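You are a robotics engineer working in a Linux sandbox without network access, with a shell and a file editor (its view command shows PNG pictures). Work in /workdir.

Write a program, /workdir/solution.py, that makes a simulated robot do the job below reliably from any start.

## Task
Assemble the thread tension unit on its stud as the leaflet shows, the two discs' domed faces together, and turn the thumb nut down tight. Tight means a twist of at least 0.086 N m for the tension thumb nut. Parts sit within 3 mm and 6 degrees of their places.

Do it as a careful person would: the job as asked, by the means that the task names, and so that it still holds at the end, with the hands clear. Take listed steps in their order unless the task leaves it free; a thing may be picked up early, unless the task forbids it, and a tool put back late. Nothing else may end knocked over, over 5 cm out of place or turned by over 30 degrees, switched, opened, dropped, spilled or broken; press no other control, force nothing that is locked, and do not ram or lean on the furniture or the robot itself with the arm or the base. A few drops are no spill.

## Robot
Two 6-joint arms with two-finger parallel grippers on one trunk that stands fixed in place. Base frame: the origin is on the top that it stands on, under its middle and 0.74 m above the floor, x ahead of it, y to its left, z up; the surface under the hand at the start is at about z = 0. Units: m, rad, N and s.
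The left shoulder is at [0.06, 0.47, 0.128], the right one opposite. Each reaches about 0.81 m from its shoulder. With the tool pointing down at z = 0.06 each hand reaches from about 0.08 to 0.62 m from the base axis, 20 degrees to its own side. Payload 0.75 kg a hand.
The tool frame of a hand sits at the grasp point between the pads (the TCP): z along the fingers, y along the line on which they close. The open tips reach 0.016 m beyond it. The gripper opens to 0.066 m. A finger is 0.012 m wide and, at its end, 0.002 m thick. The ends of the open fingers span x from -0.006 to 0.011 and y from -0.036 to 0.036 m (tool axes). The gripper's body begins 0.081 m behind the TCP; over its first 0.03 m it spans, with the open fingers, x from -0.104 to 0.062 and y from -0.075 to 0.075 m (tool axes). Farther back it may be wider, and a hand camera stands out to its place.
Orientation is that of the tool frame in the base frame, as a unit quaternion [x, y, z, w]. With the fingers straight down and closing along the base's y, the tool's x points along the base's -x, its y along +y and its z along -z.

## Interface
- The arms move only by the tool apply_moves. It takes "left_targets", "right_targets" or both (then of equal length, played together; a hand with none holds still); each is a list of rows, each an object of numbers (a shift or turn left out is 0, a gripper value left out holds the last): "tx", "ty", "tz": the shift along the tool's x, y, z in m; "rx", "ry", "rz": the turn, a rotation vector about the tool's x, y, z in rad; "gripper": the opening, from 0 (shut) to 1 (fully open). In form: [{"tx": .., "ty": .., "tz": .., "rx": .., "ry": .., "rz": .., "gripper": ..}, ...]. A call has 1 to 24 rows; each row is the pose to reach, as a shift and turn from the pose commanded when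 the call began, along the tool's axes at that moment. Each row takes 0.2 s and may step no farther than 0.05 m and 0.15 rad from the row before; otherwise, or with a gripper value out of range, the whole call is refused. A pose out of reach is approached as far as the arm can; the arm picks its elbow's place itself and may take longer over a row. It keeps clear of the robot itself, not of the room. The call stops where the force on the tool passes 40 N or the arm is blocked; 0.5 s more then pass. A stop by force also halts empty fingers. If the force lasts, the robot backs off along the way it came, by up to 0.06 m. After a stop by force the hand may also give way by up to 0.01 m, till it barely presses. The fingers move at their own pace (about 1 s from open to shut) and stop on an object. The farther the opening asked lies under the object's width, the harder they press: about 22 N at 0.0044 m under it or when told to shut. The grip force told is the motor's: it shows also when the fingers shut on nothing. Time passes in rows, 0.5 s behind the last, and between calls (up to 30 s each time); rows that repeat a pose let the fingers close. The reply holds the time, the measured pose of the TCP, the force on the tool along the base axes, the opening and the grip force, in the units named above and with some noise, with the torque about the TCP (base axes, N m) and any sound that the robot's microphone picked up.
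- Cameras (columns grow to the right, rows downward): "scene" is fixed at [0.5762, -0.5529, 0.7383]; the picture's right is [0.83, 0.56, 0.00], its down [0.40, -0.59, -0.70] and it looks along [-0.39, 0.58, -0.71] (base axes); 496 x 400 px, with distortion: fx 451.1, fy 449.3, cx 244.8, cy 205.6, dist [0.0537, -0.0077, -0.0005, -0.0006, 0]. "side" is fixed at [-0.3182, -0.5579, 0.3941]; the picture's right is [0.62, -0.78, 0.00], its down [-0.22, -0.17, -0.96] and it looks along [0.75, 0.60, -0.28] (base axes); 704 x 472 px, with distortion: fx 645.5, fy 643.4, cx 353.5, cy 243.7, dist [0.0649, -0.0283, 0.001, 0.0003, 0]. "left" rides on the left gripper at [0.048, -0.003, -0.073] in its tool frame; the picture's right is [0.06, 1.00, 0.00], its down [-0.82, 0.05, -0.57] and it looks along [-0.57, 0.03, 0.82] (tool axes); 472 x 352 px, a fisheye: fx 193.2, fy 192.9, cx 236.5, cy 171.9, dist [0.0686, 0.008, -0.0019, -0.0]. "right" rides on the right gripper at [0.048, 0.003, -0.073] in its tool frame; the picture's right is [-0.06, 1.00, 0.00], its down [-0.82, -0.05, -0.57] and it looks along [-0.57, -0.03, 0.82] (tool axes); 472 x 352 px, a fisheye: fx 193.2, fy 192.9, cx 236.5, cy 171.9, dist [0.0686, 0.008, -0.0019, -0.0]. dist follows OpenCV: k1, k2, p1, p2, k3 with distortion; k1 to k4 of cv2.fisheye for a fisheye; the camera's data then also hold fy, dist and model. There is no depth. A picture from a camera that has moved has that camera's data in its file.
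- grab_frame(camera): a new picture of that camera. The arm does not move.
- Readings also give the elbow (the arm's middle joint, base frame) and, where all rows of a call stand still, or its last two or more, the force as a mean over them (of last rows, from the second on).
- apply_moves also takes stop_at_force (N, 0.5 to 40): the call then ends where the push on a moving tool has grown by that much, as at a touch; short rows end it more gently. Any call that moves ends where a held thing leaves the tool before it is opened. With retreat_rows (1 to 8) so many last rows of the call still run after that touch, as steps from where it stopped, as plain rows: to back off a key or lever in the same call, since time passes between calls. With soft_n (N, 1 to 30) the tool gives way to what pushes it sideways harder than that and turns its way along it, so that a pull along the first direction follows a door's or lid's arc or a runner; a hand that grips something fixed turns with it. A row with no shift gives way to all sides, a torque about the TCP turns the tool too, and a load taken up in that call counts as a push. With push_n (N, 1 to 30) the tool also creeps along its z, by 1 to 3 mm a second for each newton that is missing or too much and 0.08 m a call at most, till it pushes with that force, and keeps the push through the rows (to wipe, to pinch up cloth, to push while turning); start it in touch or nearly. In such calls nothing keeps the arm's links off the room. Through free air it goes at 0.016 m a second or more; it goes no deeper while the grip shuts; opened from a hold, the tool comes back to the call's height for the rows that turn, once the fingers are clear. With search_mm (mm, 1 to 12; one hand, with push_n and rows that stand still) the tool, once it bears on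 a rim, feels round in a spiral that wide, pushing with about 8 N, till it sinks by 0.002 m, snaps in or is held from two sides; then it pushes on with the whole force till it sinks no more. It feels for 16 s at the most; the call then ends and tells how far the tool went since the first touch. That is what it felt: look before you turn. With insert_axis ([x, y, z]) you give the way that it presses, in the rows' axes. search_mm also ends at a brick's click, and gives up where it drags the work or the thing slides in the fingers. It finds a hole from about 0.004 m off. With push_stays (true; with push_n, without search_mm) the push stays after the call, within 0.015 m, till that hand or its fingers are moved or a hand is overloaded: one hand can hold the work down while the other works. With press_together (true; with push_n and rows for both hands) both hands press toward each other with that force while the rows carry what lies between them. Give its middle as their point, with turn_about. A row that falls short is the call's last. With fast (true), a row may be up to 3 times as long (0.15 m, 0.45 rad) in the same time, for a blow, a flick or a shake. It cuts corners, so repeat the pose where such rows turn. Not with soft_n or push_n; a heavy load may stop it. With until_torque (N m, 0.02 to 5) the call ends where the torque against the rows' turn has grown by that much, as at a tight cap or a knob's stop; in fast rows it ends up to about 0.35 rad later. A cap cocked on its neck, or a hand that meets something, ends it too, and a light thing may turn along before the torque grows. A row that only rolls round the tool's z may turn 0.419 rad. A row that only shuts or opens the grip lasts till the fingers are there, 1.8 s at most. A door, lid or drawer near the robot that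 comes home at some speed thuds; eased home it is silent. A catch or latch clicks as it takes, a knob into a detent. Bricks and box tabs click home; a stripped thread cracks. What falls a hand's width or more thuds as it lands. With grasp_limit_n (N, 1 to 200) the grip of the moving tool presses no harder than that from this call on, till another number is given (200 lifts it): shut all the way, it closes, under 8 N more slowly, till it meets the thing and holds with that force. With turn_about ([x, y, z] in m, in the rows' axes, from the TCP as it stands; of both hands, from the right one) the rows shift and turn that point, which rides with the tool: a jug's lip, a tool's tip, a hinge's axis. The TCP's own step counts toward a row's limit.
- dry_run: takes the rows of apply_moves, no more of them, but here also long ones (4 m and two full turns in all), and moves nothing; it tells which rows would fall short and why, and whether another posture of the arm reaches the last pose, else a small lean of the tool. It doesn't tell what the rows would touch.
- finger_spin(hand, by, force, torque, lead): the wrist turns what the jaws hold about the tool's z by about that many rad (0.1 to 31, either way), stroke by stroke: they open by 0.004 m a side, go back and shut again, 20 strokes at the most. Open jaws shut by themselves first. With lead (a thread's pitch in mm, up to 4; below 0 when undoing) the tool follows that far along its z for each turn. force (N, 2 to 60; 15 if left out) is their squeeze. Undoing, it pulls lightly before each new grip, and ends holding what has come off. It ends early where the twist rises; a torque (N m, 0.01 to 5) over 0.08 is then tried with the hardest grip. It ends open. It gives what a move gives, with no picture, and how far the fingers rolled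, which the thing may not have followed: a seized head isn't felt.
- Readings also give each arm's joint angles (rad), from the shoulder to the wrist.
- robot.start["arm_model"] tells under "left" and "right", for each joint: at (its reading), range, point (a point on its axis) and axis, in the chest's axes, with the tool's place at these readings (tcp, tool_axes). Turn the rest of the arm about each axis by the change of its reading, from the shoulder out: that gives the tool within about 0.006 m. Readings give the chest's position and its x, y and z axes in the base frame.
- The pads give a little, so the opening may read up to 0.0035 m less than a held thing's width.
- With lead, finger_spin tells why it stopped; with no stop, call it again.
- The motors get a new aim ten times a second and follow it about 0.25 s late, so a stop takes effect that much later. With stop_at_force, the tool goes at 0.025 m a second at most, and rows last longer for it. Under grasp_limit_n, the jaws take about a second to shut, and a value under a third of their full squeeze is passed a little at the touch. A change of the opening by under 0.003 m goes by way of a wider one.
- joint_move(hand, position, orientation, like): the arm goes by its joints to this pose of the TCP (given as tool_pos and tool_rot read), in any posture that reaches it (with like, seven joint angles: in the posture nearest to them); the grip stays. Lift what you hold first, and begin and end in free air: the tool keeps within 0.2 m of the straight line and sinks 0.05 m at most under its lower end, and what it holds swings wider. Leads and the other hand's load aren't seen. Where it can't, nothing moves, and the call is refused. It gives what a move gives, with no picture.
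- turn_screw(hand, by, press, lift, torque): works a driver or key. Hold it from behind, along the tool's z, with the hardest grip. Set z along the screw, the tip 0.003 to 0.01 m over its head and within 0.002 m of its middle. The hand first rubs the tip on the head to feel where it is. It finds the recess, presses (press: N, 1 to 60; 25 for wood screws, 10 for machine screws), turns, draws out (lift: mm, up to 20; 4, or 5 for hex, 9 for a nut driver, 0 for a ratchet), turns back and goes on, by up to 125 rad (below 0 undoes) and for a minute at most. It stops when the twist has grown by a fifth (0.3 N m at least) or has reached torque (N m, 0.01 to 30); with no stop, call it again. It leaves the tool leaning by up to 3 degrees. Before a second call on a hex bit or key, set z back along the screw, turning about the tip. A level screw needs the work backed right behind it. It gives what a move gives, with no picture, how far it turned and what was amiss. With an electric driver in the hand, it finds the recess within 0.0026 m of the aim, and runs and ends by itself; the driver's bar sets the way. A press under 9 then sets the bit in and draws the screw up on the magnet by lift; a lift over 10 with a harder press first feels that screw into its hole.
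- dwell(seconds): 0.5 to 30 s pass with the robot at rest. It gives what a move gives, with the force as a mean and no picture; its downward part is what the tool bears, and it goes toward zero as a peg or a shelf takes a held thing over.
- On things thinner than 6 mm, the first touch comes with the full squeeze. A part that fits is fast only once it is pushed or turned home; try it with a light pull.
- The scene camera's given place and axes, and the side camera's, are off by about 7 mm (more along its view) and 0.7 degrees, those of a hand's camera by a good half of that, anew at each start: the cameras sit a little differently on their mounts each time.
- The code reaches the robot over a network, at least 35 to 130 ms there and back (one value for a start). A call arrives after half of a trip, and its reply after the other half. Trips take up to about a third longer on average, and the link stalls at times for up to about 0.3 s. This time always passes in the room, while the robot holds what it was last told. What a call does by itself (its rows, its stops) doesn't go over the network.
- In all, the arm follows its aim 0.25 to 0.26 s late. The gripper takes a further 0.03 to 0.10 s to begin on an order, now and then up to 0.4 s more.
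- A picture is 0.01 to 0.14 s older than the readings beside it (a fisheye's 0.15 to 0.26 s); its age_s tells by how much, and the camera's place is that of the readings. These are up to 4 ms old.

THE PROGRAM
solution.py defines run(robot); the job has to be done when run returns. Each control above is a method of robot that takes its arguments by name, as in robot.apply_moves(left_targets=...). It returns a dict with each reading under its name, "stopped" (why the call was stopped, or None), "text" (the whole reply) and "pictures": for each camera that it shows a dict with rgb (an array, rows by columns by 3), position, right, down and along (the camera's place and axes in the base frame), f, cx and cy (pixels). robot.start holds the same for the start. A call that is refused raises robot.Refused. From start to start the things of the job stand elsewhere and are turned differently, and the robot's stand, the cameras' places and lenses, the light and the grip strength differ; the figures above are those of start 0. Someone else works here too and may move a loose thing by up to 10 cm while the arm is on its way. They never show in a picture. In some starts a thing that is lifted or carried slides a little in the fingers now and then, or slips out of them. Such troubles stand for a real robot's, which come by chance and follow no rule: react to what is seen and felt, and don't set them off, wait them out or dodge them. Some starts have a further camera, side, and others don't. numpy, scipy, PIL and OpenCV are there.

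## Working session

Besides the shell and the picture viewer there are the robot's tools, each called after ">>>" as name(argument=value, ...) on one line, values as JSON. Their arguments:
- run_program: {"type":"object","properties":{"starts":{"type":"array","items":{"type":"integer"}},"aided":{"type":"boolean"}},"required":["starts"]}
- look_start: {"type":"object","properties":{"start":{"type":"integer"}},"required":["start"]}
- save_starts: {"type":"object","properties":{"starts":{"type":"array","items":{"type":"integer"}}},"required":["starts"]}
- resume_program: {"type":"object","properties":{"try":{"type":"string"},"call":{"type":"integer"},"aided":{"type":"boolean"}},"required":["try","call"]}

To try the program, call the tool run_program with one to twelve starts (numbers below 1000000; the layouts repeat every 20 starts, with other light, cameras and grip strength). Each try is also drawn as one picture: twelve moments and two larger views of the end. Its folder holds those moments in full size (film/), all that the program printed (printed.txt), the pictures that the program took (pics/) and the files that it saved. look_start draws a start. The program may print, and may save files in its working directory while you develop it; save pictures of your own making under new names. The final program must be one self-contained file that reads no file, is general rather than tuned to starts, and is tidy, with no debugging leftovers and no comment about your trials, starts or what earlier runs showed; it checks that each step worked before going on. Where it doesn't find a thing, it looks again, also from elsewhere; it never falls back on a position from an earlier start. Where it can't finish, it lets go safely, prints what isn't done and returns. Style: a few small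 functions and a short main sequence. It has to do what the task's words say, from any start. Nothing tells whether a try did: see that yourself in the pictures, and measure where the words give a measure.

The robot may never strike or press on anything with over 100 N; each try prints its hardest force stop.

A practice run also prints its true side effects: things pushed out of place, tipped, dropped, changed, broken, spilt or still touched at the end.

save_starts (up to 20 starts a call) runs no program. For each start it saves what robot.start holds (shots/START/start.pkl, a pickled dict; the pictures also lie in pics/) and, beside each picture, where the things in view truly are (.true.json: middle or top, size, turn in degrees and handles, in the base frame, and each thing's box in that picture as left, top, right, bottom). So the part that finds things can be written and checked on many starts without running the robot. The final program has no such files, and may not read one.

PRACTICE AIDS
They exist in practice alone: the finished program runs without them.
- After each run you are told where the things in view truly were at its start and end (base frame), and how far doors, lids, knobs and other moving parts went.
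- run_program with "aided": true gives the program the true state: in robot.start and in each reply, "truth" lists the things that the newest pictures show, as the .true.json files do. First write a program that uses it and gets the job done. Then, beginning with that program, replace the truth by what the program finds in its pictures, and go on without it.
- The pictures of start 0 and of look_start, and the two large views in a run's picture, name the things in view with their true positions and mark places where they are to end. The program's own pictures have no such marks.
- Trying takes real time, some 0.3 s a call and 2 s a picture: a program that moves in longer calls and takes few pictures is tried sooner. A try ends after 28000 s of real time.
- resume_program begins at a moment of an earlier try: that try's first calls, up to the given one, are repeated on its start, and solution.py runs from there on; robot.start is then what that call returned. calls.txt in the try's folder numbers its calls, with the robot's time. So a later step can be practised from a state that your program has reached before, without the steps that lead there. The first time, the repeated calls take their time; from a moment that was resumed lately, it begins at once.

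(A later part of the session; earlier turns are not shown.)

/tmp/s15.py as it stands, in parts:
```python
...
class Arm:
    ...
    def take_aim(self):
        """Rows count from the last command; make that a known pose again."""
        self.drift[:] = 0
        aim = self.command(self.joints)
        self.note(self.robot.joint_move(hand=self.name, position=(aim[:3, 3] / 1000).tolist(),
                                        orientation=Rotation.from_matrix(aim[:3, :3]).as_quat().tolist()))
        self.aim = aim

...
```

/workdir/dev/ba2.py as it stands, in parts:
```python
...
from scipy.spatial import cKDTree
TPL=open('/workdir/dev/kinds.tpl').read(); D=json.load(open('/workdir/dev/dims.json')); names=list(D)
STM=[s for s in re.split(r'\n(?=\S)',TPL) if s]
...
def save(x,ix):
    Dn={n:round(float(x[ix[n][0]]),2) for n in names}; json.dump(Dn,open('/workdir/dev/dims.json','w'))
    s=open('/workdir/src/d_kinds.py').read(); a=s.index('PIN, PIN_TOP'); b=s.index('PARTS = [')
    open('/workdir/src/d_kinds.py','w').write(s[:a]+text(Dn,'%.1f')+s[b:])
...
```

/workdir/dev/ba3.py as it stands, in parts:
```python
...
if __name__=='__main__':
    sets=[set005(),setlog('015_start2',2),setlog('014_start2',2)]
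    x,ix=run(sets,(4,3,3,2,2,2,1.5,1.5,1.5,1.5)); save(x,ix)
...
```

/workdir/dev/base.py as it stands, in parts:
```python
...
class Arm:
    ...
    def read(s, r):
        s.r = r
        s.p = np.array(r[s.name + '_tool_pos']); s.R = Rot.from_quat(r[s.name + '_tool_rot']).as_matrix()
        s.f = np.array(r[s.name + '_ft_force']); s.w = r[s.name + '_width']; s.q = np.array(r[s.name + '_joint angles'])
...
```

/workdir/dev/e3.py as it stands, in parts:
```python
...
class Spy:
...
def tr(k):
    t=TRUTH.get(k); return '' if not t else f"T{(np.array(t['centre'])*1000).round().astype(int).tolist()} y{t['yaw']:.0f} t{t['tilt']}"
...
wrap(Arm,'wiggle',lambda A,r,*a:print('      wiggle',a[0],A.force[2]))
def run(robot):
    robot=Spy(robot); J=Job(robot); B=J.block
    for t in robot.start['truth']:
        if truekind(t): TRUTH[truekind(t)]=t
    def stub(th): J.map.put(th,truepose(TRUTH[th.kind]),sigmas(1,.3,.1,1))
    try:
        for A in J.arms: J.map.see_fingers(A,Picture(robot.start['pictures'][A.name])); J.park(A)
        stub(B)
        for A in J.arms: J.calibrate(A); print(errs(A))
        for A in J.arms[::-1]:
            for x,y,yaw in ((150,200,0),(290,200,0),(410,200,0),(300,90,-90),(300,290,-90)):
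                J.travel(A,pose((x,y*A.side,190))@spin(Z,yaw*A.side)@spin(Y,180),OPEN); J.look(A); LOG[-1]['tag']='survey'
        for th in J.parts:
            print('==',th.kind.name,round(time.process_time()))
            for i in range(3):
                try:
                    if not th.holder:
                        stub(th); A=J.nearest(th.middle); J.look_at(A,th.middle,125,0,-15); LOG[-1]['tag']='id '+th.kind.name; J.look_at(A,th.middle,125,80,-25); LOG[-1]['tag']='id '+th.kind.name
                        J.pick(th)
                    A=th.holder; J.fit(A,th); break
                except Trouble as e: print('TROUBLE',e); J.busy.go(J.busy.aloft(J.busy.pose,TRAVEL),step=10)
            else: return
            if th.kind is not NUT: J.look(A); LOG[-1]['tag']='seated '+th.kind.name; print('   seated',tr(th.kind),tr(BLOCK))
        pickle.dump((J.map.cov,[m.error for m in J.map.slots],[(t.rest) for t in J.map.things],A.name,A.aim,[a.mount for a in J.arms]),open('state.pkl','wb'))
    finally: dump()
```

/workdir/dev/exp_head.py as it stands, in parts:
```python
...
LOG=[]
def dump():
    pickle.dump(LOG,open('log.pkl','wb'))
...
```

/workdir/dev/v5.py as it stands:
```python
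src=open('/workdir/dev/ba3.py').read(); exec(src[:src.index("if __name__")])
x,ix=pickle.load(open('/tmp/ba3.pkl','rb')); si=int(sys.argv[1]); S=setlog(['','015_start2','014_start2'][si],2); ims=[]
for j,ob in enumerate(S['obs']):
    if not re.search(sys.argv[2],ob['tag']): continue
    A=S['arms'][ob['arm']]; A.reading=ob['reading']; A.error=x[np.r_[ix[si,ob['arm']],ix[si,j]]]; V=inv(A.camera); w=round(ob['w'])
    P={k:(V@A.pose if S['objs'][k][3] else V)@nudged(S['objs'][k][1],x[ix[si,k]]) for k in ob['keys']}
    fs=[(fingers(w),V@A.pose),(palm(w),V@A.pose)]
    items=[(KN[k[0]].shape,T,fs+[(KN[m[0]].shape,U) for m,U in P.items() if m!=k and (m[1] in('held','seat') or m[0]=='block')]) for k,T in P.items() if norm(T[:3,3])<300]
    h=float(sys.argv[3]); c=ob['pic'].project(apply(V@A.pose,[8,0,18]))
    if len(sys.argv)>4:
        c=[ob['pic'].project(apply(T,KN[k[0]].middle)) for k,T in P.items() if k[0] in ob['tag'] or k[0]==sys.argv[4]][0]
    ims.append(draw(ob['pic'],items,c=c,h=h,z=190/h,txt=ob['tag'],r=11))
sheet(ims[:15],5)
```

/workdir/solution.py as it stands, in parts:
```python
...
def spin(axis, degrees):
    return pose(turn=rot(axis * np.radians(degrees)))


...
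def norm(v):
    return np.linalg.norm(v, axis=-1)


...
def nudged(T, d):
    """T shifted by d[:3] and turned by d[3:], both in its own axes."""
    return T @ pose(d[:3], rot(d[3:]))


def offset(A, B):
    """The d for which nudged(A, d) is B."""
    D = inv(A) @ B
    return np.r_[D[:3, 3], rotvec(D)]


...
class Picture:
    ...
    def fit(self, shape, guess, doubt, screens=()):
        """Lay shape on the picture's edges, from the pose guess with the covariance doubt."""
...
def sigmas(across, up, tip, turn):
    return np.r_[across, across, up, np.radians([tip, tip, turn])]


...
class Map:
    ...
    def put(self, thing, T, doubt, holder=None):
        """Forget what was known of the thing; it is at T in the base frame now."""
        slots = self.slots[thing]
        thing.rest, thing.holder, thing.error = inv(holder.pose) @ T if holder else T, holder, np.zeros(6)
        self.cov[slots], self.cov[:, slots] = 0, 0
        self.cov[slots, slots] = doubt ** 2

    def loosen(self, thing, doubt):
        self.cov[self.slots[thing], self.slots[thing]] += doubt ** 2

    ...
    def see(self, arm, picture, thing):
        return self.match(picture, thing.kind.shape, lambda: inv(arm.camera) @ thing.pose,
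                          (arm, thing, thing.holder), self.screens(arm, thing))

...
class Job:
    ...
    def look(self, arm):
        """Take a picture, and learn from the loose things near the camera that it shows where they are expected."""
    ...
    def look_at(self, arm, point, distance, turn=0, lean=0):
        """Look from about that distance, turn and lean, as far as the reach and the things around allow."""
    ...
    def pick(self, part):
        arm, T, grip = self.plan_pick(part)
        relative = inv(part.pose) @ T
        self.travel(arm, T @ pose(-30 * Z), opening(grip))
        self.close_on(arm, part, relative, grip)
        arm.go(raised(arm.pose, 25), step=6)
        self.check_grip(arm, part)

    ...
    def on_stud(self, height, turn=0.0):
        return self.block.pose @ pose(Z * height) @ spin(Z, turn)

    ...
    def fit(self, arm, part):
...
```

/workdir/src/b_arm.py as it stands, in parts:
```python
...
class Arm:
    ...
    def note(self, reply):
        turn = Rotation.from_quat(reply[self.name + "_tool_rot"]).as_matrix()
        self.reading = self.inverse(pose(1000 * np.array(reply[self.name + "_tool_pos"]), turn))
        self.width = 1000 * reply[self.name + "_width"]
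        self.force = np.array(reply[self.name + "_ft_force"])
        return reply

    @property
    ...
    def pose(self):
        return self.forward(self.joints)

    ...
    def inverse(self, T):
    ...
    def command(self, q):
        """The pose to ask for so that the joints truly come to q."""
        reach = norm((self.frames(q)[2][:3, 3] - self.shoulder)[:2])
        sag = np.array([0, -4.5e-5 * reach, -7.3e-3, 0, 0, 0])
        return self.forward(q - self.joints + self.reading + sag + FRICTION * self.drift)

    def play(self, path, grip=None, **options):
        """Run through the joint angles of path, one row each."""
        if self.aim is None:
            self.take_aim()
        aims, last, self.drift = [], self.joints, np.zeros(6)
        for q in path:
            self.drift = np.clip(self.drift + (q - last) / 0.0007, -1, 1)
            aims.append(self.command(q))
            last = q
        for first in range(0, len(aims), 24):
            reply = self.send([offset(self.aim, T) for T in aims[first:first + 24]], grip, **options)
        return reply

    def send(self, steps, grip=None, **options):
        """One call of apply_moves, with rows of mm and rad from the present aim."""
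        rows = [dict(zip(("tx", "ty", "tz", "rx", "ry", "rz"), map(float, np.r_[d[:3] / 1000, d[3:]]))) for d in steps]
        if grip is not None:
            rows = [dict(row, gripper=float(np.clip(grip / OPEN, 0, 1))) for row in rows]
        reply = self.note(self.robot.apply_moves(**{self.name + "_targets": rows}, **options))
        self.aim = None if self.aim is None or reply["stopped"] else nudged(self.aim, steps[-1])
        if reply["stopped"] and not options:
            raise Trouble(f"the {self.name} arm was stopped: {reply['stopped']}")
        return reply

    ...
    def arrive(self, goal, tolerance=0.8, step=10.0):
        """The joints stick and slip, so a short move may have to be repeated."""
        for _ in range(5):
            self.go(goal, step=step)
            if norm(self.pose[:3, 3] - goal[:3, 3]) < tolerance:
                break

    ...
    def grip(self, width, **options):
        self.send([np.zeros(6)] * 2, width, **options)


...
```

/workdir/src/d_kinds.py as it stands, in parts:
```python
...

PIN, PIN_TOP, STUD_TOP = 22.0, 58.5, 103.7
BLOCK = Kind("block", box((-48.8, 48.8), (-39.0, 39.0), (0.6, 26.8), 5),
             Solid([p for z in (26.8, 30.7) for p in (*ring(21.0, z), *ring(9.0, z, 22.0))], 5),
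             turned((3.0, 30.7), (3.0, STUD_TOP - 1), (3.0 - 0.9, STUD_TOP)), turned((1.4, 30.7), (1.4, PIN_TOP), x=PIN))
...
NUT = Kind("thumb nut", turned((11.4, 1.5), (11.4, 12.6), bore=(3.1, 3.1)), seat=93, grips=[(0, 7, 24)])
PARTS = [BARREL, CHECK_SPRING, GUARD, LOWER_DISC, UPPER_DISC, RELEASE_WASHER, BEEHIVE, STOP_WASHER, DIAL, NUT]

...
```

View /workdir/v/a.png

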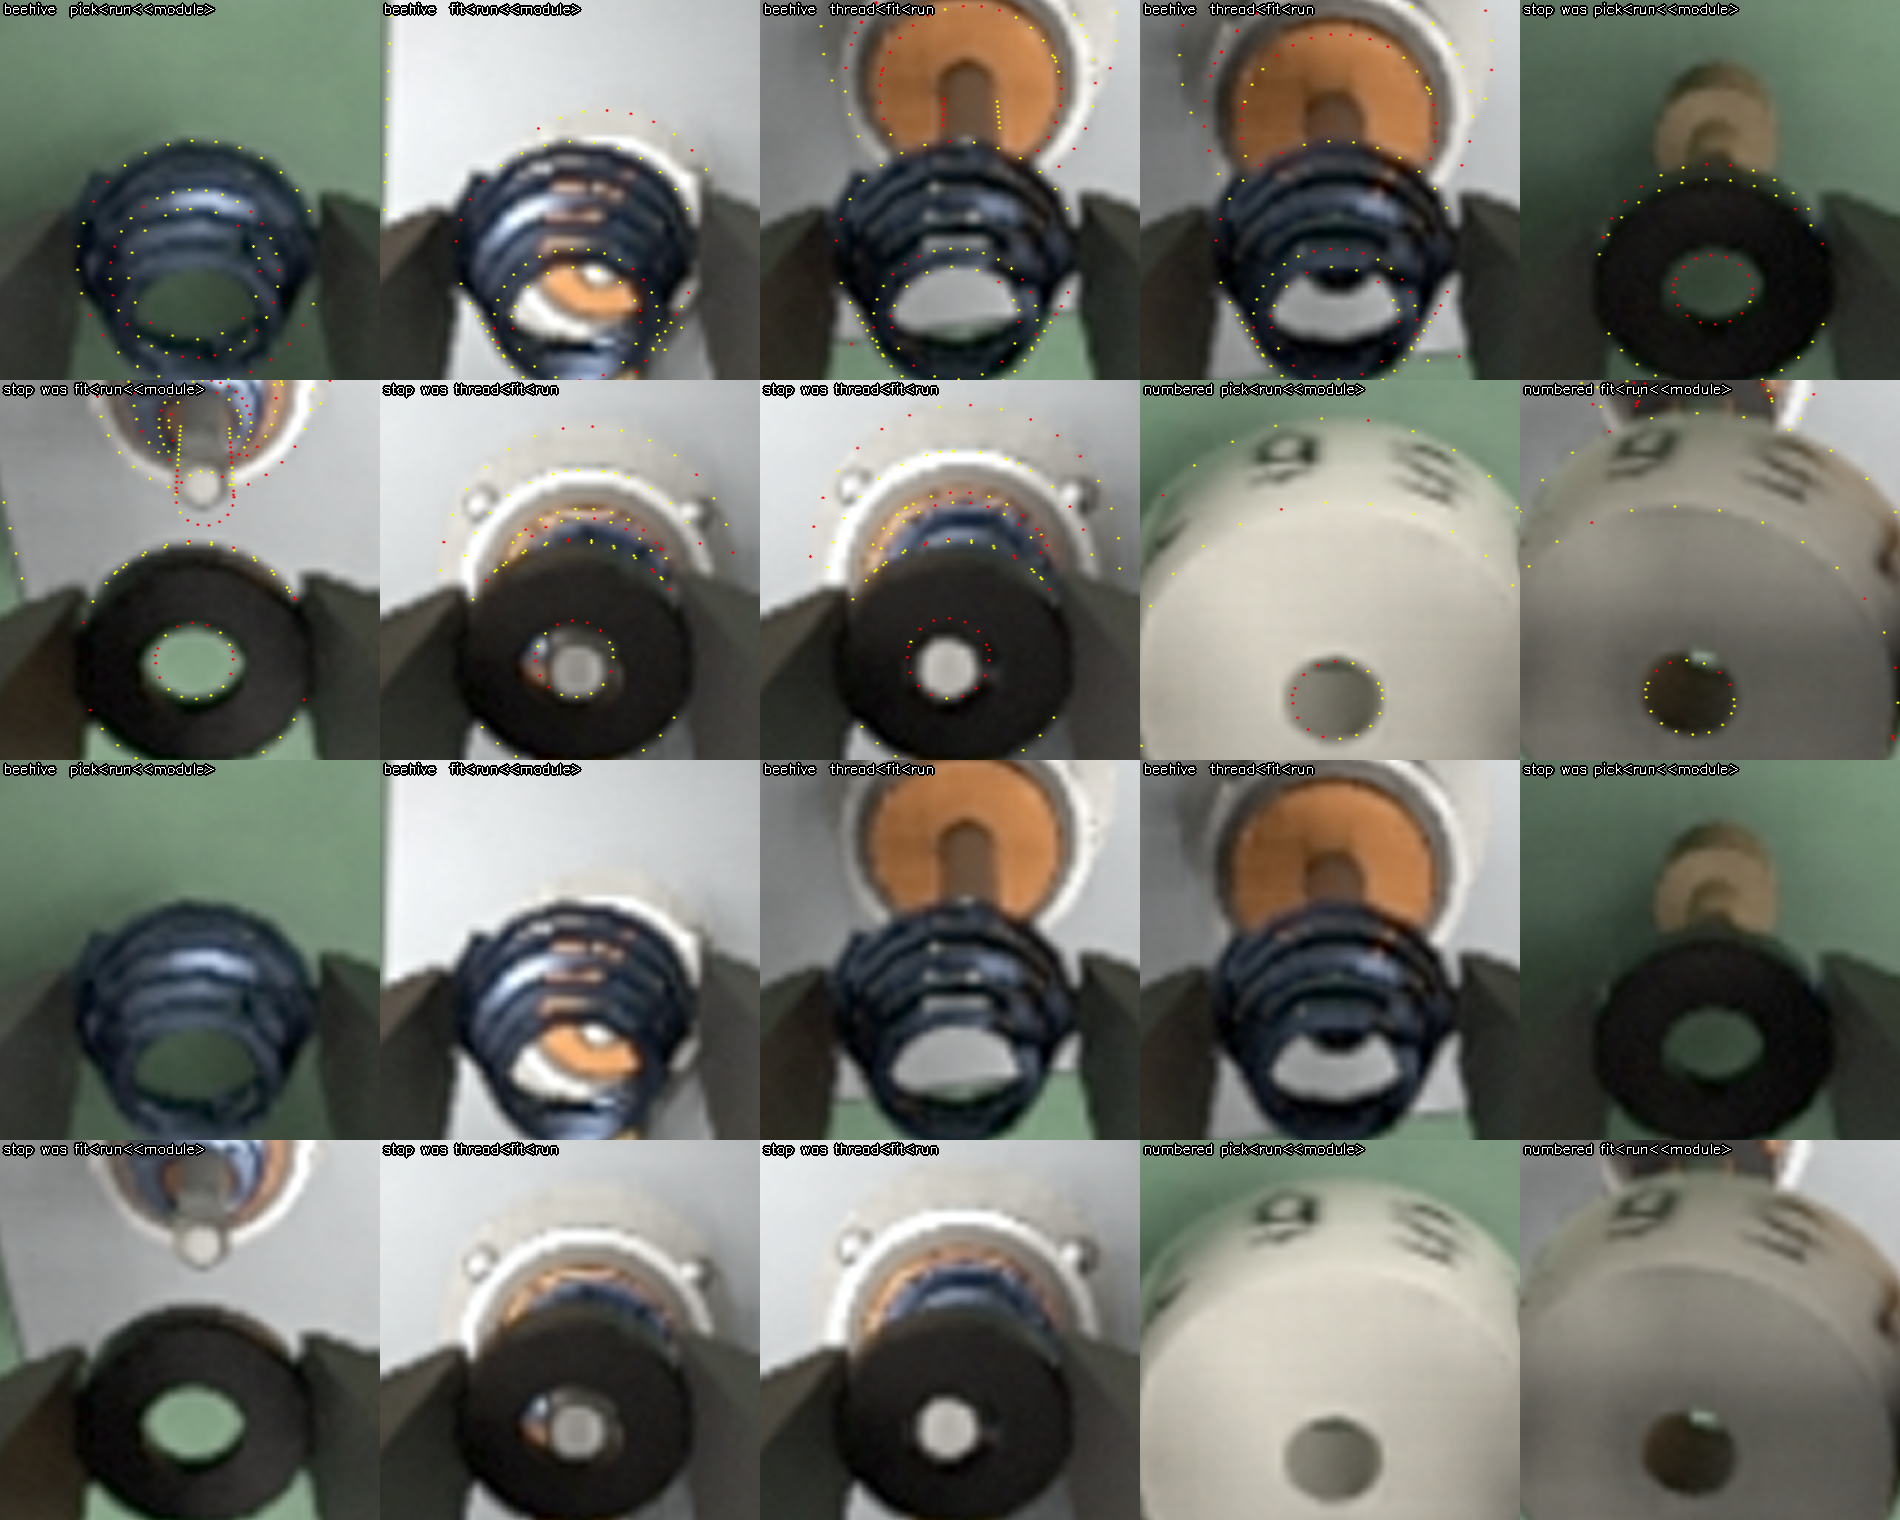

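```bash
cd /workdir; sed -i 's/src.index("if __name__")/src.rindex("if __name__")/' dev/v5.py; python3 dev/v5.py 2 'over (thumb|beeh|check)|at (thumb|beeh|check)|lifted (thumb|beeh|check)|high (thumb|beeh|check)' 36 && echo ok
```

```text
ok
```

View /workdir/v/a.png

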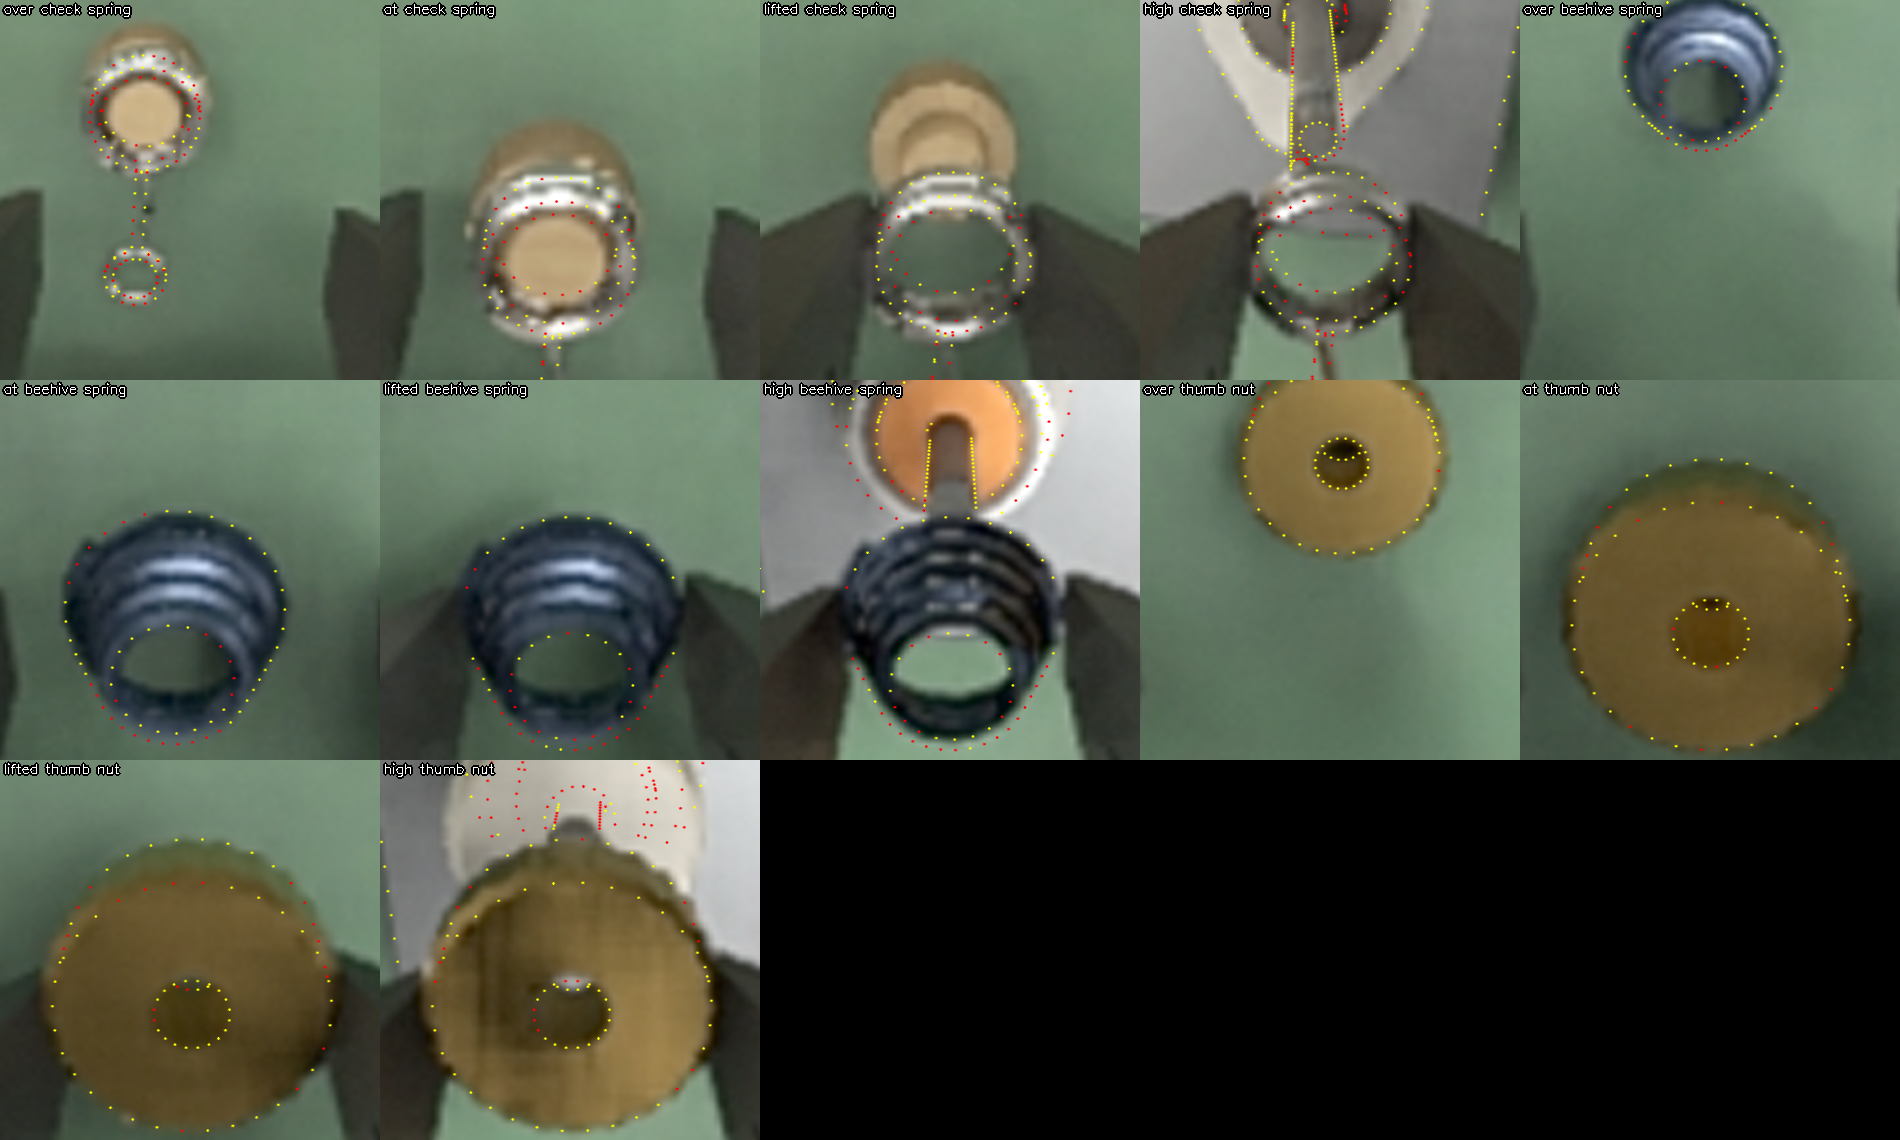

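```bash
cd /workdir; python3 - <<'E'
import json,re
t=open('/workdir/dev/kinds.tpl').read()
t=t.replace('(«n_r», «n_0»), («n_r», «n_h»), bore','(«n_r0», «n_0»), («n_r», «n_h»), bore')
open('/workdir/dev/kinds.tpl','w').write(t)
D=json.load(open('/workdir/dev/dims.json')); D.update(bh_r1=5.8,bh_b=4.6,n_r0=11.8,n_0=1.5)
json.dump(D,open('/workdir/dev/dims.json','w'))
s=open('/workdir/src/d_kinds.py').read(); a=s.index('PIN, PIN_TOP'); b=s.index('PARTS = [')
open('/workdir/src/d_kinds.py','w').write(s[:a]+re.sub(r'«(\w+)»',lambda m:'%.1f'%D[m.group(1)],t)+s[b:])

s=open('/workdir/src/b_arm.py').read()
old=s[s.index("        aims, last, self.drift = [], self.joints"):s.index("    def send(")]
new='''        aims, last, self.drift = [self.aim], self.joints, np.zeros(6)
        for q in path:
            self.drift, last = np.clip(self.drift + (q - last) / 0.0007, -1, 1), q
            step = offset(aims[-1], self.command(q))
            count = int(max(norm(step[:3]) / 48, norm(step[3:]) / 0.145)) + 1
            aims += [nudged(aims[-1], step * (i + 1) / count) for i in range(count)]
        for first in range(1, len(aims), 24):
            self.send([offset(self.aim, T) for T in aims[first:first + 24]], grip)

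'''
s=s.replace(old,new).replace("def play(self, path, grip=None, **options):","def play(self, path, grip=None):")
s=s.replace("        self.force = np.array(reply[self.name + \"_ft_force\"])\n","        self.force = np.array(reply[self.name + \"_ft_force\"])\n        self.twist = turn[:, 2] @ reply[self.name + \"_wrist_torque\"]\n")
open('/workdir/src/b_arm.py','w').write(s)
E
(OMP_NUM_THREADS=1 python3 dev/ba3.py > /tmp/ba3.txt 2>&1 &)
cat > dev/resume.py <<'E'

def restore(robot,run,n,index=-1):
    "Job as it was at a look of an earlier log"
    st=pickle.load(open(f'/workdir/shots/{n}/start.pkl','rb')); log=pickle.load(open(f'/workdir/runs/{run}/log.pkl','rb'))
    real=robot.start; robot.start=st; J=Job(robot); robot.start=real; log=log[:index%len(log)+1]
    for A in J.arms:
        A.note(real); A.error=[l for l in log if l['arm']==A.name][-1]['error'].copy(); s=J.map.slots[A]; J.map.cov[s[:12],s[:12]]*=.01; J.map.posture[A]=A.reading
    for th in J.map.things:
        if th.kind.name in log[-1]['things']:
            T,h=log[-1]['things'][th.kind.name]
            J.map.put(th,T,sigmas(.5,.2,.1,.5),{None:None,'block':J.block,'left':J.arms[0],'right':J.arms[1]}[h]); th.grip=th.kind.grips[0] if th.kind.grips else None
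    J.busy=[A for A in J.arms if A.name==log[-1]['arm']][0]
    return J
E
python3 - <<'E'
s=open('/workdir/dev/e3.py').read()
open('/workdir/dev/spy.py','w').write(s[:s.index('def run(robot)')]+open('/workdir/dev/resume.py').read())
E
cat > dev/mk.sh <<'E'
#!/bin/bash
cd /workdir; cat src/[a-y]*.py dev/exp_head.py dev/spy.py "$@" > solution.py; python3 -m py_compile solution.py
E
cat > dev/e4.py <<'E'
def run(robot):
    robot=Spy(robot); J=restore(robot,'015_start2',2); th=J.parts[-1]
    try:
        A=J.busy; J.look_at(A,th.middle,125,80,-25)
        J.pick(th); A=th.holder; J.fit(A,th)
        A.grip(34); J.map.put(th,th.pose,sigmas(.3,1,1,1),J.block)
        def at(q6,z):
            T=J.on_stud(z)@spin(Y,180)@pose((-0.5,0,-16))
            best=min(range(0,360,2),key=lambda t:abs(A.inverse(J.on_stud(z,t)@spin(Y,180)@pose((-0.5,0,-16)))[5]-q6))
            return J.on_stud(z,best)@spin(Y,180)@pose((-0.5,0,-16))
        for k in range(3):
            z=offset(J.block.pose,th.pose)[2]
            A.arrive(at(-2.7,z+6),1.0); p=J.look(A); J.map.loosen(th,sigmas(.1,1,.1,0)); f=J.map.see(A,p,th); LOG[-1]['tag']='stroke'
            print('nut z',round(offset(J.block.pose,th.pose)[2],1),f and round(f.share,2),tr(NUT),tr(BLOCK),'tool',offset(J.block.pose,A.pose)[:3])
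            A.grip(0,grasp_limit_n=10); print(' w',A.width)
            for j in range(3):
                r=A.send([np.r_[0,0,0,0,0,.3*(i+1)] for i in range(6)]+[np.r_[0,0,0,0,0,1.8]]*2)
                print('  q6',A.reading[5].round(3),'lag',(A.inverse(A.aim)[5]-A.reading[5]).round(4),'tw',round(A.twist,3),A.force,round(A.width,1))
            A.grip(34)
            A.send([np.r_[0,0,0,0,0,-5.4*(i+1)/13] for i in range(13)]); print(' back',A.reading[5].round(3),round(A.twist,3))
        J.look(A)
    finally: dump()
E
dev/mk.sh dev/e4.py
```

```text
(no output)
```

>>> resume_program(try="015_start2", call=369, aided=true)

```text
start 2: the program ran to its end; ended at 718 s after 58 calls; force stops 0; side effects: none; picture: runs/016_start2/film.png
truly, at the start (base frame, m): tension stud block middle [0.268, 0.015, 0.064], turned -79.0 degrees; spring barrel middle [0.42, 0.147, 0.021], turned -115.0 degrees; check spring middle [0.274, 0.205, 0.025], turned 0.0 degrees; thread guard middle [0.237, 0.355, 0.019], turned -163.0 degrees; tension disc middle [0.355, 0.14, 0.023], turned -90.0 degrees; tension disc middle [0.355, 0.22, 0.023], turned -90.0 degrees; release washer middle [0.265, -0.145, 0.023], turned -90.0 degrees; beehive spring middle [0.356, -0.118, 0.019], turned -92.0 degrees; stop washer middle [0.265, -0.3, 0.023], turned -90.0 degrees; numbered dial middle [0.355, -0.16, 0.018], turned -90.0 degrees; tension thumb nut middle [0.396, -0.008, 0.019], turned 76.0 degrees; tension unit board middle [0.35, -0.01, 0.014], turned -90.0 degrees; tension unit leaflet middle [0.616, 0.001, 0.133], turned -90.0 degrees; red t-shirt middle [0.315, 0.526, 0.036]; cream mending basket middle [0.31, 0.524, 0.03], turned -90.0 degrees
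truly, at the end (base frame, m): tension stud block middle [0.268, 0.016, 0.064], turned -79.0 degrees; spring barrel middle [0.268, 0.015, 0.052], turned -150.0 degrees; check spring middle [0.271, 0.006, 0.057], turned -78.0 degrees; thread guard middle [0.27, 0.009, 0.067], turned -80.0 degrees; tension disc middle [0.268, 0.016, 0.065], turned -119.0 degrees; tension disc middle [0.268, 0.016, 0.069], turned -119.0 degrees; release washer middle [0.259, 0.093, 0.014], turned 85.0 degrees; beehive spring middle [0.269, 0.016, 0.078], turned -39.0 degrees; stop washer middle [0.271, 0.048, 0.042], turned -175.0 degrees; numbered dial middle [0.268, 0.016, 0.091], turned -39.0 degrees; tension thumb nut middle [0.268, 0.016, 0.115], turned -75.0 degrees; tension unit board middle [0.35, -0.01, 0.014], turned -90.0 degrees; red t-shirt middle [0.315, 0.526, 0.036]; cream mending basket middle [0.31, 0.524, 0.03], turned -90.0 degrees; tension unit leaflet middle [0.616, 0.001, 0.133], turned -90.0 degrees; folded red t-shirt middle [0.065, 0.7, 0.031], turned -89.0 degrees
   pick    held [ 3.4  0.  19.9] swing 2 rel [ 47.9 122.4  22.4] tilt 2 T[397, -8, 42] y76 t0
   fit     held [ 3.3  0.  20. ] swing 2 rel [  0.9  -0.6 138.6] tilt 0 T[268, 15, 156] y111 t2
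   thread  held [ 3.3  0.  20. ] swing 2 rel [  0.1   0.3 103. ] tilt 0 T[268, 15, 121] y111 t2
   thread  held [ 3.3 -0.  20.1] swing 2 rel [ -0.2  -0.  109. ] tilt 0 T[268, 16, 127] y111 t2
   thread  held [ 3.3 -0.  20.1] swing 4 rel [ 0.6  0.1 99.6] tilt 1 T[268, 15, 118] y110 t0
nut z 100.8 0.65 T[268, 15, 118] y110 t0 T[268, 15, 64] y-79 t0 tool [ -0.85   0.19 120.71]
 w 24.2
  q6 -0.924 lag 0.0065 tw -0.078 [1.1 1.4 0.4] 24.2
  q6 0.881 lag 0.0007 tw -0.043 [-0.3 -1.7 -0.2] 24.2
  q6 2.679 lag 0.0037 tw -0.039 [1.1 1.8 0.4] 24.2
 back -2.702 -0.013
nut z 100.4 0.65 T[268, 16, 117] y170 t0 T[268, 16, 64] y-79 t0 tool [  0.62   0.09 122.68]
 w 24.2
  q6 -0.925 lag 0.0044 tw -0.02 [ 1.3  3.4 -0.5] 24.3
  q6 0.875 lag 0.004 tw -0.024 [1.6 2.  0.3] 24.3
  q6 2.678 lag 0.0007 tw -0.036 [ 4.4  8.  -0.2] 24.3
 back -2.703 -0.026
nut z 99.6 0.63 T[268, 15, 116] y-142 t0 T[268, 15, 64] y-79 t0 tool [ -0.68  -0.63 122.96]
 w 24.6
  q6 -0.924 lag 0.0034 tw -0.025 [ -3.4 -11.5   0.3] 23.9
  q6 0.877 lag 0.003 tw -0.014 [-0.9 -3.9  2.7] 23.9
  q6 2.674 lag 0.0055 tw -0.023 [-2.3 -9.3  0.1] 23.9
 back -2.713 0.031
```

```bash
cd /workdir; cat /tmp/ba3.txt; cat > dev/e4.py <<'E'
def run(robot):
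    robot=Spy(robot); J=restore(robot,'015_start2',2); th=J.parts[-1]
    try:
        A=J.busy; J.look_at(A,th.middle,125,80,-25)
        J.pick(th); A=th.holder; J.fit(A,th)
        A.grip(34); J.map.put(th,th.pose,sigmas(.3,1,1,1),J.block)
        def at(q6,z):
            best=min(range(0,360,2),key=lambda t:abs(A.inverse(J.on_stud(z,t)@spin(Y,180)@pose((-0.5,0,-16)))[5]-q6))
            return J.on_stud(z,best)@spin(Y,180)@pose((-0.5,0,-16))
        tight=0
        for k in range(20):
            z=offset(J.block.pose,th.pose)[2]
            A.arrive(at(-2.7,z+6),1.0); p=J.look(A); J.map.loosen(th,sigmas(.1,1,.1,0)); f=J.map.see(A,p,th); LOG[-1]['tag']='stroke'
            print('nut z',round(offset(J.block.pose,th.pose)[2],1),tr(NUT),end=' ')
            A.grip(0,grasp_limit_n=6); print(' w',round(A.width,1),end=' ')
            r=A.send([np.r_[0,0,0,0,0,.3*(i+1)] for i in range(18)],until_torque=.06)
            print('  q6',A.reading[5].round(2),'tw',round(A.twist,3),A.force,r['stopped'])
            if r['stopped']:
                print(r['text']); A.take_aim()
                for n in (6,6,12,12,22,22,200,200):
                    A.grip(0,grasp_limit_n=n)
                    if A.reading[5]>2.3: break
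                    r=A.send([np.r_[0,0,0,0,0,.05*(i+1)] for i in range(4)]+[np.r_[0,0,0,0,0,.2]]*3)
                    print('   N',n,r[A.name+'_gripper_force'],'q6',A.reading[5].round(3),'lag',(A.inverse(A.aim)[5]-A.reading[5]).round(4),'tw',round(A.twist,3),round(A.width,1),[l for l in r['text'].split('\n') if 'sound' in l or 'hear' in l],end=' '); J.look(A); print(tr(NUT),tr(BLOCK))
                tight+=1
            A.grip(34)
            if tight: break
            by=-2.7-A.reading[5]; A.send([np.r_[0,0,0,0,0,by*(i+1)/14] for i in range(14)])
        J.look(A)
    finally: dump()
E
dev/mk.sh dev/e4.py
```

```text
0 fingers 0.50 spring  0.39 check s 0.35 upper d 0.41 thread  0.47 lower d 0.37 block 0.46 release 0.38 numbere 0.39 thumb n 0.51 beehive 0.36 stop wa 0.44
1 fingers 0.56 spring  0.52 check s 0.43 upper d 0.49 thread  0.59 lower d 0.49 block 0.62 release 0.50 numbere 0.52 thumb n 0.62 beehive 0.47 stop wa 0.52
2 fingers 0.59 spring  0.57 check s 0.44 upper d 0.50 thread  0.62 lower d 0.53 block 0.66 release 0.55 numbere 0.57 thumb n 0.67 beehive 0.52 stop wa 0.51
3 fingers 0.61 spring  0.64 check s 0.52 upper d 0.57 thread  0.71 lower d 0.58 block 0.70 release 0.62 numbere 0.63 thumb n 0.71 beehive 0.66 stop wa 0.57
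4 fingers 0.62 spring  0.66 check s 0.52 upper d 0.60 thread  0.73 lower d 0.60 block 0.70 release 0.64 numbere 0.66 thumb n 0.73 beehive 0.60 stop wa 0.60
5 fingers 0.62 spring  0.66 check s 0.53 upper d 0.62 thread  0.75 lower d 0.62 block 0.70 release 0.65 numbere 0.69 thumb n 0.74 beehive 0.64 stop wa 0.61
6 fingers 0.62 spring  0.68 check s 0.57 upper d 0.64 thread  0.78 lower d 0.65 block 0.71 release 0.67 numbere 0.71 thumb n 0.74 beehive 0.65 stop wa 0.63
7 fingers 0.62 spring  0.69 check s 0.57 upper d 0.66 thread  0.80 lower d 0.67 block 0.72 release 0.69 numbere 0.72 thumb n 0.75 beehive 0.67 stop wa 0.64
8 fingers 0.62 spring  0.68 check s 0.58 upper d 0.67 thread  0.81 lower d 0.69 block 0.72 release 0.70 numbere 0.72 thumb n 0.75 beehive 0.73 stop wa 0.66
9 fingers 0.63 spring  0.69 check s 0.60 upper d 0.67 thread  0.81 lower d 0.70 block 0.72 release 0.70 numbere 0.72 thumb n 0.76 beehive 0.63 stop wa 0.66
pinh=59.22 sh=103.86 bx=48.67 by=38.81 bh=27.07 ph=31.12 pr=20.95 pr2=9.01 px=21.94? sr=2.96 pinr=1.14 bar_r=12.92 bar_h=9.46 bar_n=4.98 bar_H=17.56 bar_b=3.46 cs_r=6.45 cs_h=6.73 cs_i=5.89 cs_e=4.15 cs_z=7.17 cs_x=22.25 cs_ei=2.99 g_r=14.86 g_t=1.77 g_w=5.88 g_x0=28.50 g_x=29.88 g_h=12.49 g_b=3.91 g_pb=2.78 g_px=21.95 d_r=15.09 d_t=0.53 d_m=2.80? d_h=3.60 d_b=3.94 u_r=14.49 u_h=3.40 u_b=4.03 rw_r=10.66 rw_0=0.91 rw_h=3.77 rw_b=3.49 bh_r=9.63 bh_0=1.24 bh_r1=5.69 bh_h=13.26 bh_b=4.54 sw_r=9.04 sw_0=1.02 sw_h=3.14 sw_b=3.43 di_r=17.46 di_r1=14.67 di_h=11.80 di_b=3.46 n_r=11.38 n_0=1.86 n_h=12.76 n_b=3.08 b0=0.77 bar_0=0.48 cs_0=1.57 g_0=-0.15 d_0=0.50 u_t=3.41 di_0=0.57 n_r0=11.24
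left [ 1.07 -0.22  0.1  -2.6   0.32 -1.86 -0.67  1.33  4.07 -0.17 -0.11  0.55]
right [ 0.28 -0.43  0.63 -0.05 -0.92 -1.31 -1.15  1.83 -6.55 -0.08  0.28  0.23]
play rms [0.02 0.01 0.02 0.06 0.05 0.04]
left [-0.48  0.75 -1.    2.96  2.04  3.54 -3.08 -1.8   3.47  0.03  0.29  0.01]
right [ 0.42  1.35 -1.65 -3.17  3.14  2.08 -0.39 -0.98  7.46  0.07 -0.15 -0.21]
play rms [0.01 0.02 0.03 0.08 0.08 0.03]
left [-0.62  0.71 -0.94  3.27  1.73  3.18 -2.86 -1.15  3.66  0.4   0.17 -0.11]
right [ 0.45  1.22 -1.51 -3.16  2.99  1.96 -0.35 -0.63  7.65  0.33 -0.18 -0.13]
play rms [0.02 0.01 0.03 0.08 0.1  0.03]
('spring barrel', 'held') [ 0.05  0.08 -0.35 -0.44  0.05  0.07] [ 2.73  0.02 16.07]
('check spring', 'held') [-0.11 -0.09  0.3  -0.09  0.09  0.96] [ 3.27 -0.42 16.55]
('thread guard', 'held') [ 0.13 -0.14  0.2   0.22 -0.04  0.7 ] [32.14  0.28 16.38]
('lower disc', 'held') [ 0.5   0.15 -0.56  0.14  0.32  0.1 ] [ 2.45 -0.01 12.23]
('upper disc', 'held') [-0.78 -1.06  2.98  0.27 -0.32  0.08] [ 5.03 -0.04 10.63]
('release washer', 'held') [ 0.19 -0.11  0.38 -0.04 -0.02 -0.08] [ 4.59  0.04 11.16]
('beehive spring', 'held') [-0.13  0.08 -0.96  0.28 -0.14 -0.04] [ 0.56  0.83 17.9 ]
('stop washer', 'held') [-0.1   0.22  0.17 -0.18 -0.18  0.  ] [ 3.58 -0.08 12.44]
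('numbered dial', 'held') [ 0.12  0.27 -0.41 -0.31 -0.7   0.12] [ 3.21 -0.21 17.19]
('spring barrel', 'held') [ 0.08  0.3  -0.62 -0.78  0.02 -0.19] [ 3.67  0.02 18.59]
('check spring', 'held') [-0.43 -0.22  1.36 -0.18 -0.24  0.08] [ 4.73  0.16 15.69]
('thread guard', 'held') [0.06 0.06 0.31 0.03 0.12 0.4 ] [31.34 -0.22 16.1 ]
('lower disc', 'held') [ 0.05  0.03  0.06 -0.13  0.04 -0.  ] [ 3.39  0.13 11.18]
('upper disc', 'held') [-0.46 -0.36  1.17 -0.1  -0.09  0.16] [ 5.46 -0.04 14.35]
('release washer', 'held') [ 0.65 -0.4   1.26  0.1   0.27 -0.  ] [ 5.   -0.04 12.5 ]
('beehive spring', 'held') [ 0.78 -1.34 -0.24  0.    0.14 -0.17] [ 4.49 -0.09 16.57]
('stop washer', 'held') [-0.2   0.17 -0.09 -0.16 -0.16 -0.  ] [ 3.15 -0.02 13.21]
('numbered dial', 'held') [ 0.11  0.02  0.13 -0.37 -0.36  0.1 ] [ 3.43 -0.05 16.96]
('thumb nut', 'held') [-1.41  0.15  1.41  0.35  0.41 -0.17] [ 6.71  0.16 20.79]
```

>>> resume_program(try="015_start2", call=369, aided=true)

```text
start 2: the program crashed; ended at 810 s after 118 calls; force stops 0; side effects: none; picture: runs/017_start2/film.png
truly, at the start (base frame, m): tension stud block middle [0.268, 0.015, 0.064], turned -79.0 degrees; spring barrel middle [0.42, 0.147, 0.021], turned -115.0 degrees; check spring middle [0.274, 0.205, 0.025], turned 0.0 degrees; thread guard middle [0.237, 0.355, 0.019], turned -163.0 degrees; tension disc middle [0.355, 0.14, 0.023], turned -90.0 degrees; tension disc middle [0.355, 0.22, 0.023], turned -90.0 degrees; release washer middle [0.265, -0.145, 0.023], turned -90.0 degrees; beehive spring middle [0.356, -0.118, 0.019], turned -92.0 degrees; stop washer middle [0.265, -0.3, 0.023], turned -90.0 degrees; numbered dial middle [0.355, -0.16, 0.018], turned -90.0 degrees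; tension thumb nut middle [0.396, -0.008, 0.019], turned 76.0 degrees; tension unit board middle [0.35, -0.01, 0.014], turned -90.0 degrees; tension unit leaflet middle [0.616, 0.001, 0.133], turned -90.0 degrees; red t-shirt middle [0.315, 0.526, 0.036]; cream mending basket middle [0.31, 0.524, 0.03], turned -90.0 degrees
truly, at the end (base frame, m): tension stud block middle [0.269, 0.017, 0.064], turned -79.0 degrees; spring barrel middle [0.269, 0.017, 0.052], turned -150.0 degrees; thread guard middle [0.27, 0.01, 0.067], turned -80.0 degrees; tension disc middle [0.268, 0.018, 0.065], turned -119.0 degrees; tension disc middle [0.268, 0.017, 0.069], turned -119.0 degrees; release washer middle [0.259, 0.093, 0.014], turned 85.0 degrees; beehive spring middle [0.269, 0.017, 0.078], turned -38.0 degrees; stop washer middle [0.272, 0.049, 0.042], turned -175.0 degrees; numbered dial middle [0.268, 0.017, 0.091], turned -39.0 degrees; tension thumb nut middle [0.269, 0.017, 0.112], turned 175.0 degrees; tension unit board middle [0.35, -0.009, 0.014], turned -90.0 degrees; red t-shirt middle [0.315, 0.526, 0.036]; cream mending basket middle [0.31, 0.524, 0.03], turned -90.0 degrees; tension unit leaflet middle [0.616, 0.001, 0.133], turned -90.0 degrees; folded red t-shirt middle [0.065, 0.7, 0.031], turned -89.0 degrees; folded red t-shirt middle [0.075, 0.704, 0.01], turned -91.0 degrees

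nut z 95.6 T[268, 16, 113] y93 t0  w 24.0   q6 2.67 tw -0.03 [-0.4 -3.9  0.5] None
nut z 94.8 T[268, 16, 112] y149 t0  w 24.2   q6 -1.83 tw 0.082 [1.5 0.7 0. ] stopped in row 4 (right hand): the torque grew by the amount asked; the commanded pose is now the measured one
time: 790.2
left_tool_pos: [0.2481, 0.4221, 0.2296]
left_tool_rot: [0.073, 0.997, -0.031, 0.019]
left_ft_force: [0.2, 0.4, 0.1]
left_wrist_torque: [0.0, 0.02, 0.01]
left_width: 0.0365
left_gripper_force: 0.2
left_joint angles: [0.188, -0.579, 0.0, 2.094, 0.058, 1.583, 0.044]
left_elbow: [-0.0509, 0.4949, 0.4129]
right_tool_pos: [0.2671, 0.0218, 0.1312]
right_tool_rot: [0.996, -0.08, -0.015, -0.028]
right_ft_force: [1.5, 0.7, 0.0]
right_wrist_torque: [-0.09, 0.0, -0.08]
right_width: 0.0238
right_gripper_force: 5.3
right_joint angles: [1.154, 0.63, 0.0, 0.958, 0.047, 1.511, -1.831]
right_elbow: [0.1527, -0.2642, 0.3334]
right joints allow a turn about the tool's z of: [4.887, -1.222]
chest position: [0.0002, 0.0001, 0.128]
chest axes: [[1.0, 0.0, 0.0], [0.0, 1.0, 0.0], [0.0, 0.0, 1.0]]
stopped in row 4 (right hand): the torque grew by the amount asked; the commanded pose is now the measured one
   N 6 4.2 q6 -1.635 lag 0.0074 tw -0.041 22.6 [] T[268, 16, 112] y118 t0 T[268, 16, 64] y-79 t0
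   N 6 3.5 q6 -1.431 lag 0.0028 tw -0.067 20.5 [] T[268, 16, 112] y118 t0 T[268, 16, 64] y-79 t0
   N 12 10.5 q6 -1.242 lag 0.0135 tw -0.116 17.0 [] T[268, 17, 112] y118 t0 T[268, 17, 64] y-79 t0
   N 12 11.9 q6 -1.037 lag 0.0088 tw -0.093 13.4 [] T[268, 19, 113] y118 t1 T[268, 18, 65] y-79 t1
   N 22 17.3 q6 -0.834 lag 0.0059 tw -0.095 2.5 [] T[267, 24, 115] y130 t4 T[268, 21, 67] y-79 t4
Traceback (most recent call last):
  File "solution.py", line 1003, in run
    print('   N',n,r[A.name+'_gripper_force'],'q6',A.reading[5].round(3),'lag',(A.inverse(A.aim)[5]-A.reading[5]).round(4),'tw',round(A.twist,3),round(A.width,1),[l for l in r['text'].split('\n') if 'sound' in l or 'hear' in l],end=' '); J.look(A); print(tr(NUT),tr(BLOCK))
                                                                                ~~~~~~~~~^^^^^^^
  File "solution.py", line 140, in inverse
    wrist = T[:3, 3] - hand * T[:3, 2] - self.shoulder
            ~^^^^^^^
TypeError: 'NoneType' object is not subscriptable
```

```bash
cd /workdir; cat > dev/e4.py <<'E'
def run(robot):
    robot=Spy(robot); J=restore(robot,'015_start2',2); th=J.parts[-1]
    try:
        A=J.busy; J.look_at(A,th.middle,125,80,-25)
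        J.pick(th); A=th.holder; J.fit(A,th)
        A.grip(34); J.map.put(th,th.pose,sigmas(.3,1,1,1),J.block)
        def at(q6,z,x):
            best=min(range(0,360,2),key=lambda t:abs(A.inverse(J.on_stud(z,t)@spin(Y,180)@pose((-x,0,-16)))[5]-q6))
            return J.on_stud(z,best)@spin(Y,180)@pose((-x,0,-16))
        for k in range(20):
            z=offset(J.block.pose,th.pose)[2]
            A.arrive(at(-2.7,z+4,2),1.0)
            if k%2: p=J.look(A); J.map.loosen(th,sigmas(.1,2,.1,0)); f=J.map.see(A,p,th); LOG[-1]['tag']='stroke'
            A.grip(0,grasp_limit_n=6)
            r=A.send([np.r_[0,0,0,0,0,.3*(i+1)] for i in range(18)],until_torque=.05)
            print('z',round(z,1),'q6',A.reading[5].round(2),'tw',round(A.twist,3),round(A.width,1),A.force,bool(r['stopped']))
            if r['stopped']: A.take_aim()
            A.grip(34)
            if r['stopped']: break
            by=-2.7-A.reading[5]; A.send([np.r_[0,0,0,0,0,by*(i+1)/14] for i in range(14)])
        for n in (6,9,12,16,22,22,200,'spin'):
            J.map.loosen(J.block,sigmas(.5,0,0,.5)); J.look(A); print(tr(NUT),tr(BLOCK))
            A.arrive(at(-.5,97,3.4),.7)
            if n=='spin':
                r=A.note(robot.finger_spin(hand=A.name,by=1,force=15,torque=.12)); print(r['text'].split('chest axes')[1]); break
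            A.grip(0,grasp_limit_n=n); print('N',n,round(A.width,1),end=': ')
            for j in range(3):
                r=A.send([np.r_[0,0,0,0,0,.05*(i+1)] for i in range(2)]+[np.r_[0,0,0,0,0,.1]]*3)
                print('lag',(A.inverse(A.aim)[5]-A.reading[5]).round(4),'tw',round(A.twist,3),round(A.width,1),r['text'].split('chest axes')[1].split('\n')[1:],end=' ')
            A.grip(34)
        J.look(A); print(tr(NUT),tr(BLOCK))
    finally: dump()
E
dev/mk.sh dev/e4.py; python3 dev/v5.py 1 '^upper di|^lower di|^release|id upper|seated (spring|check)' 45 && echo ok
```

```text
ok
```

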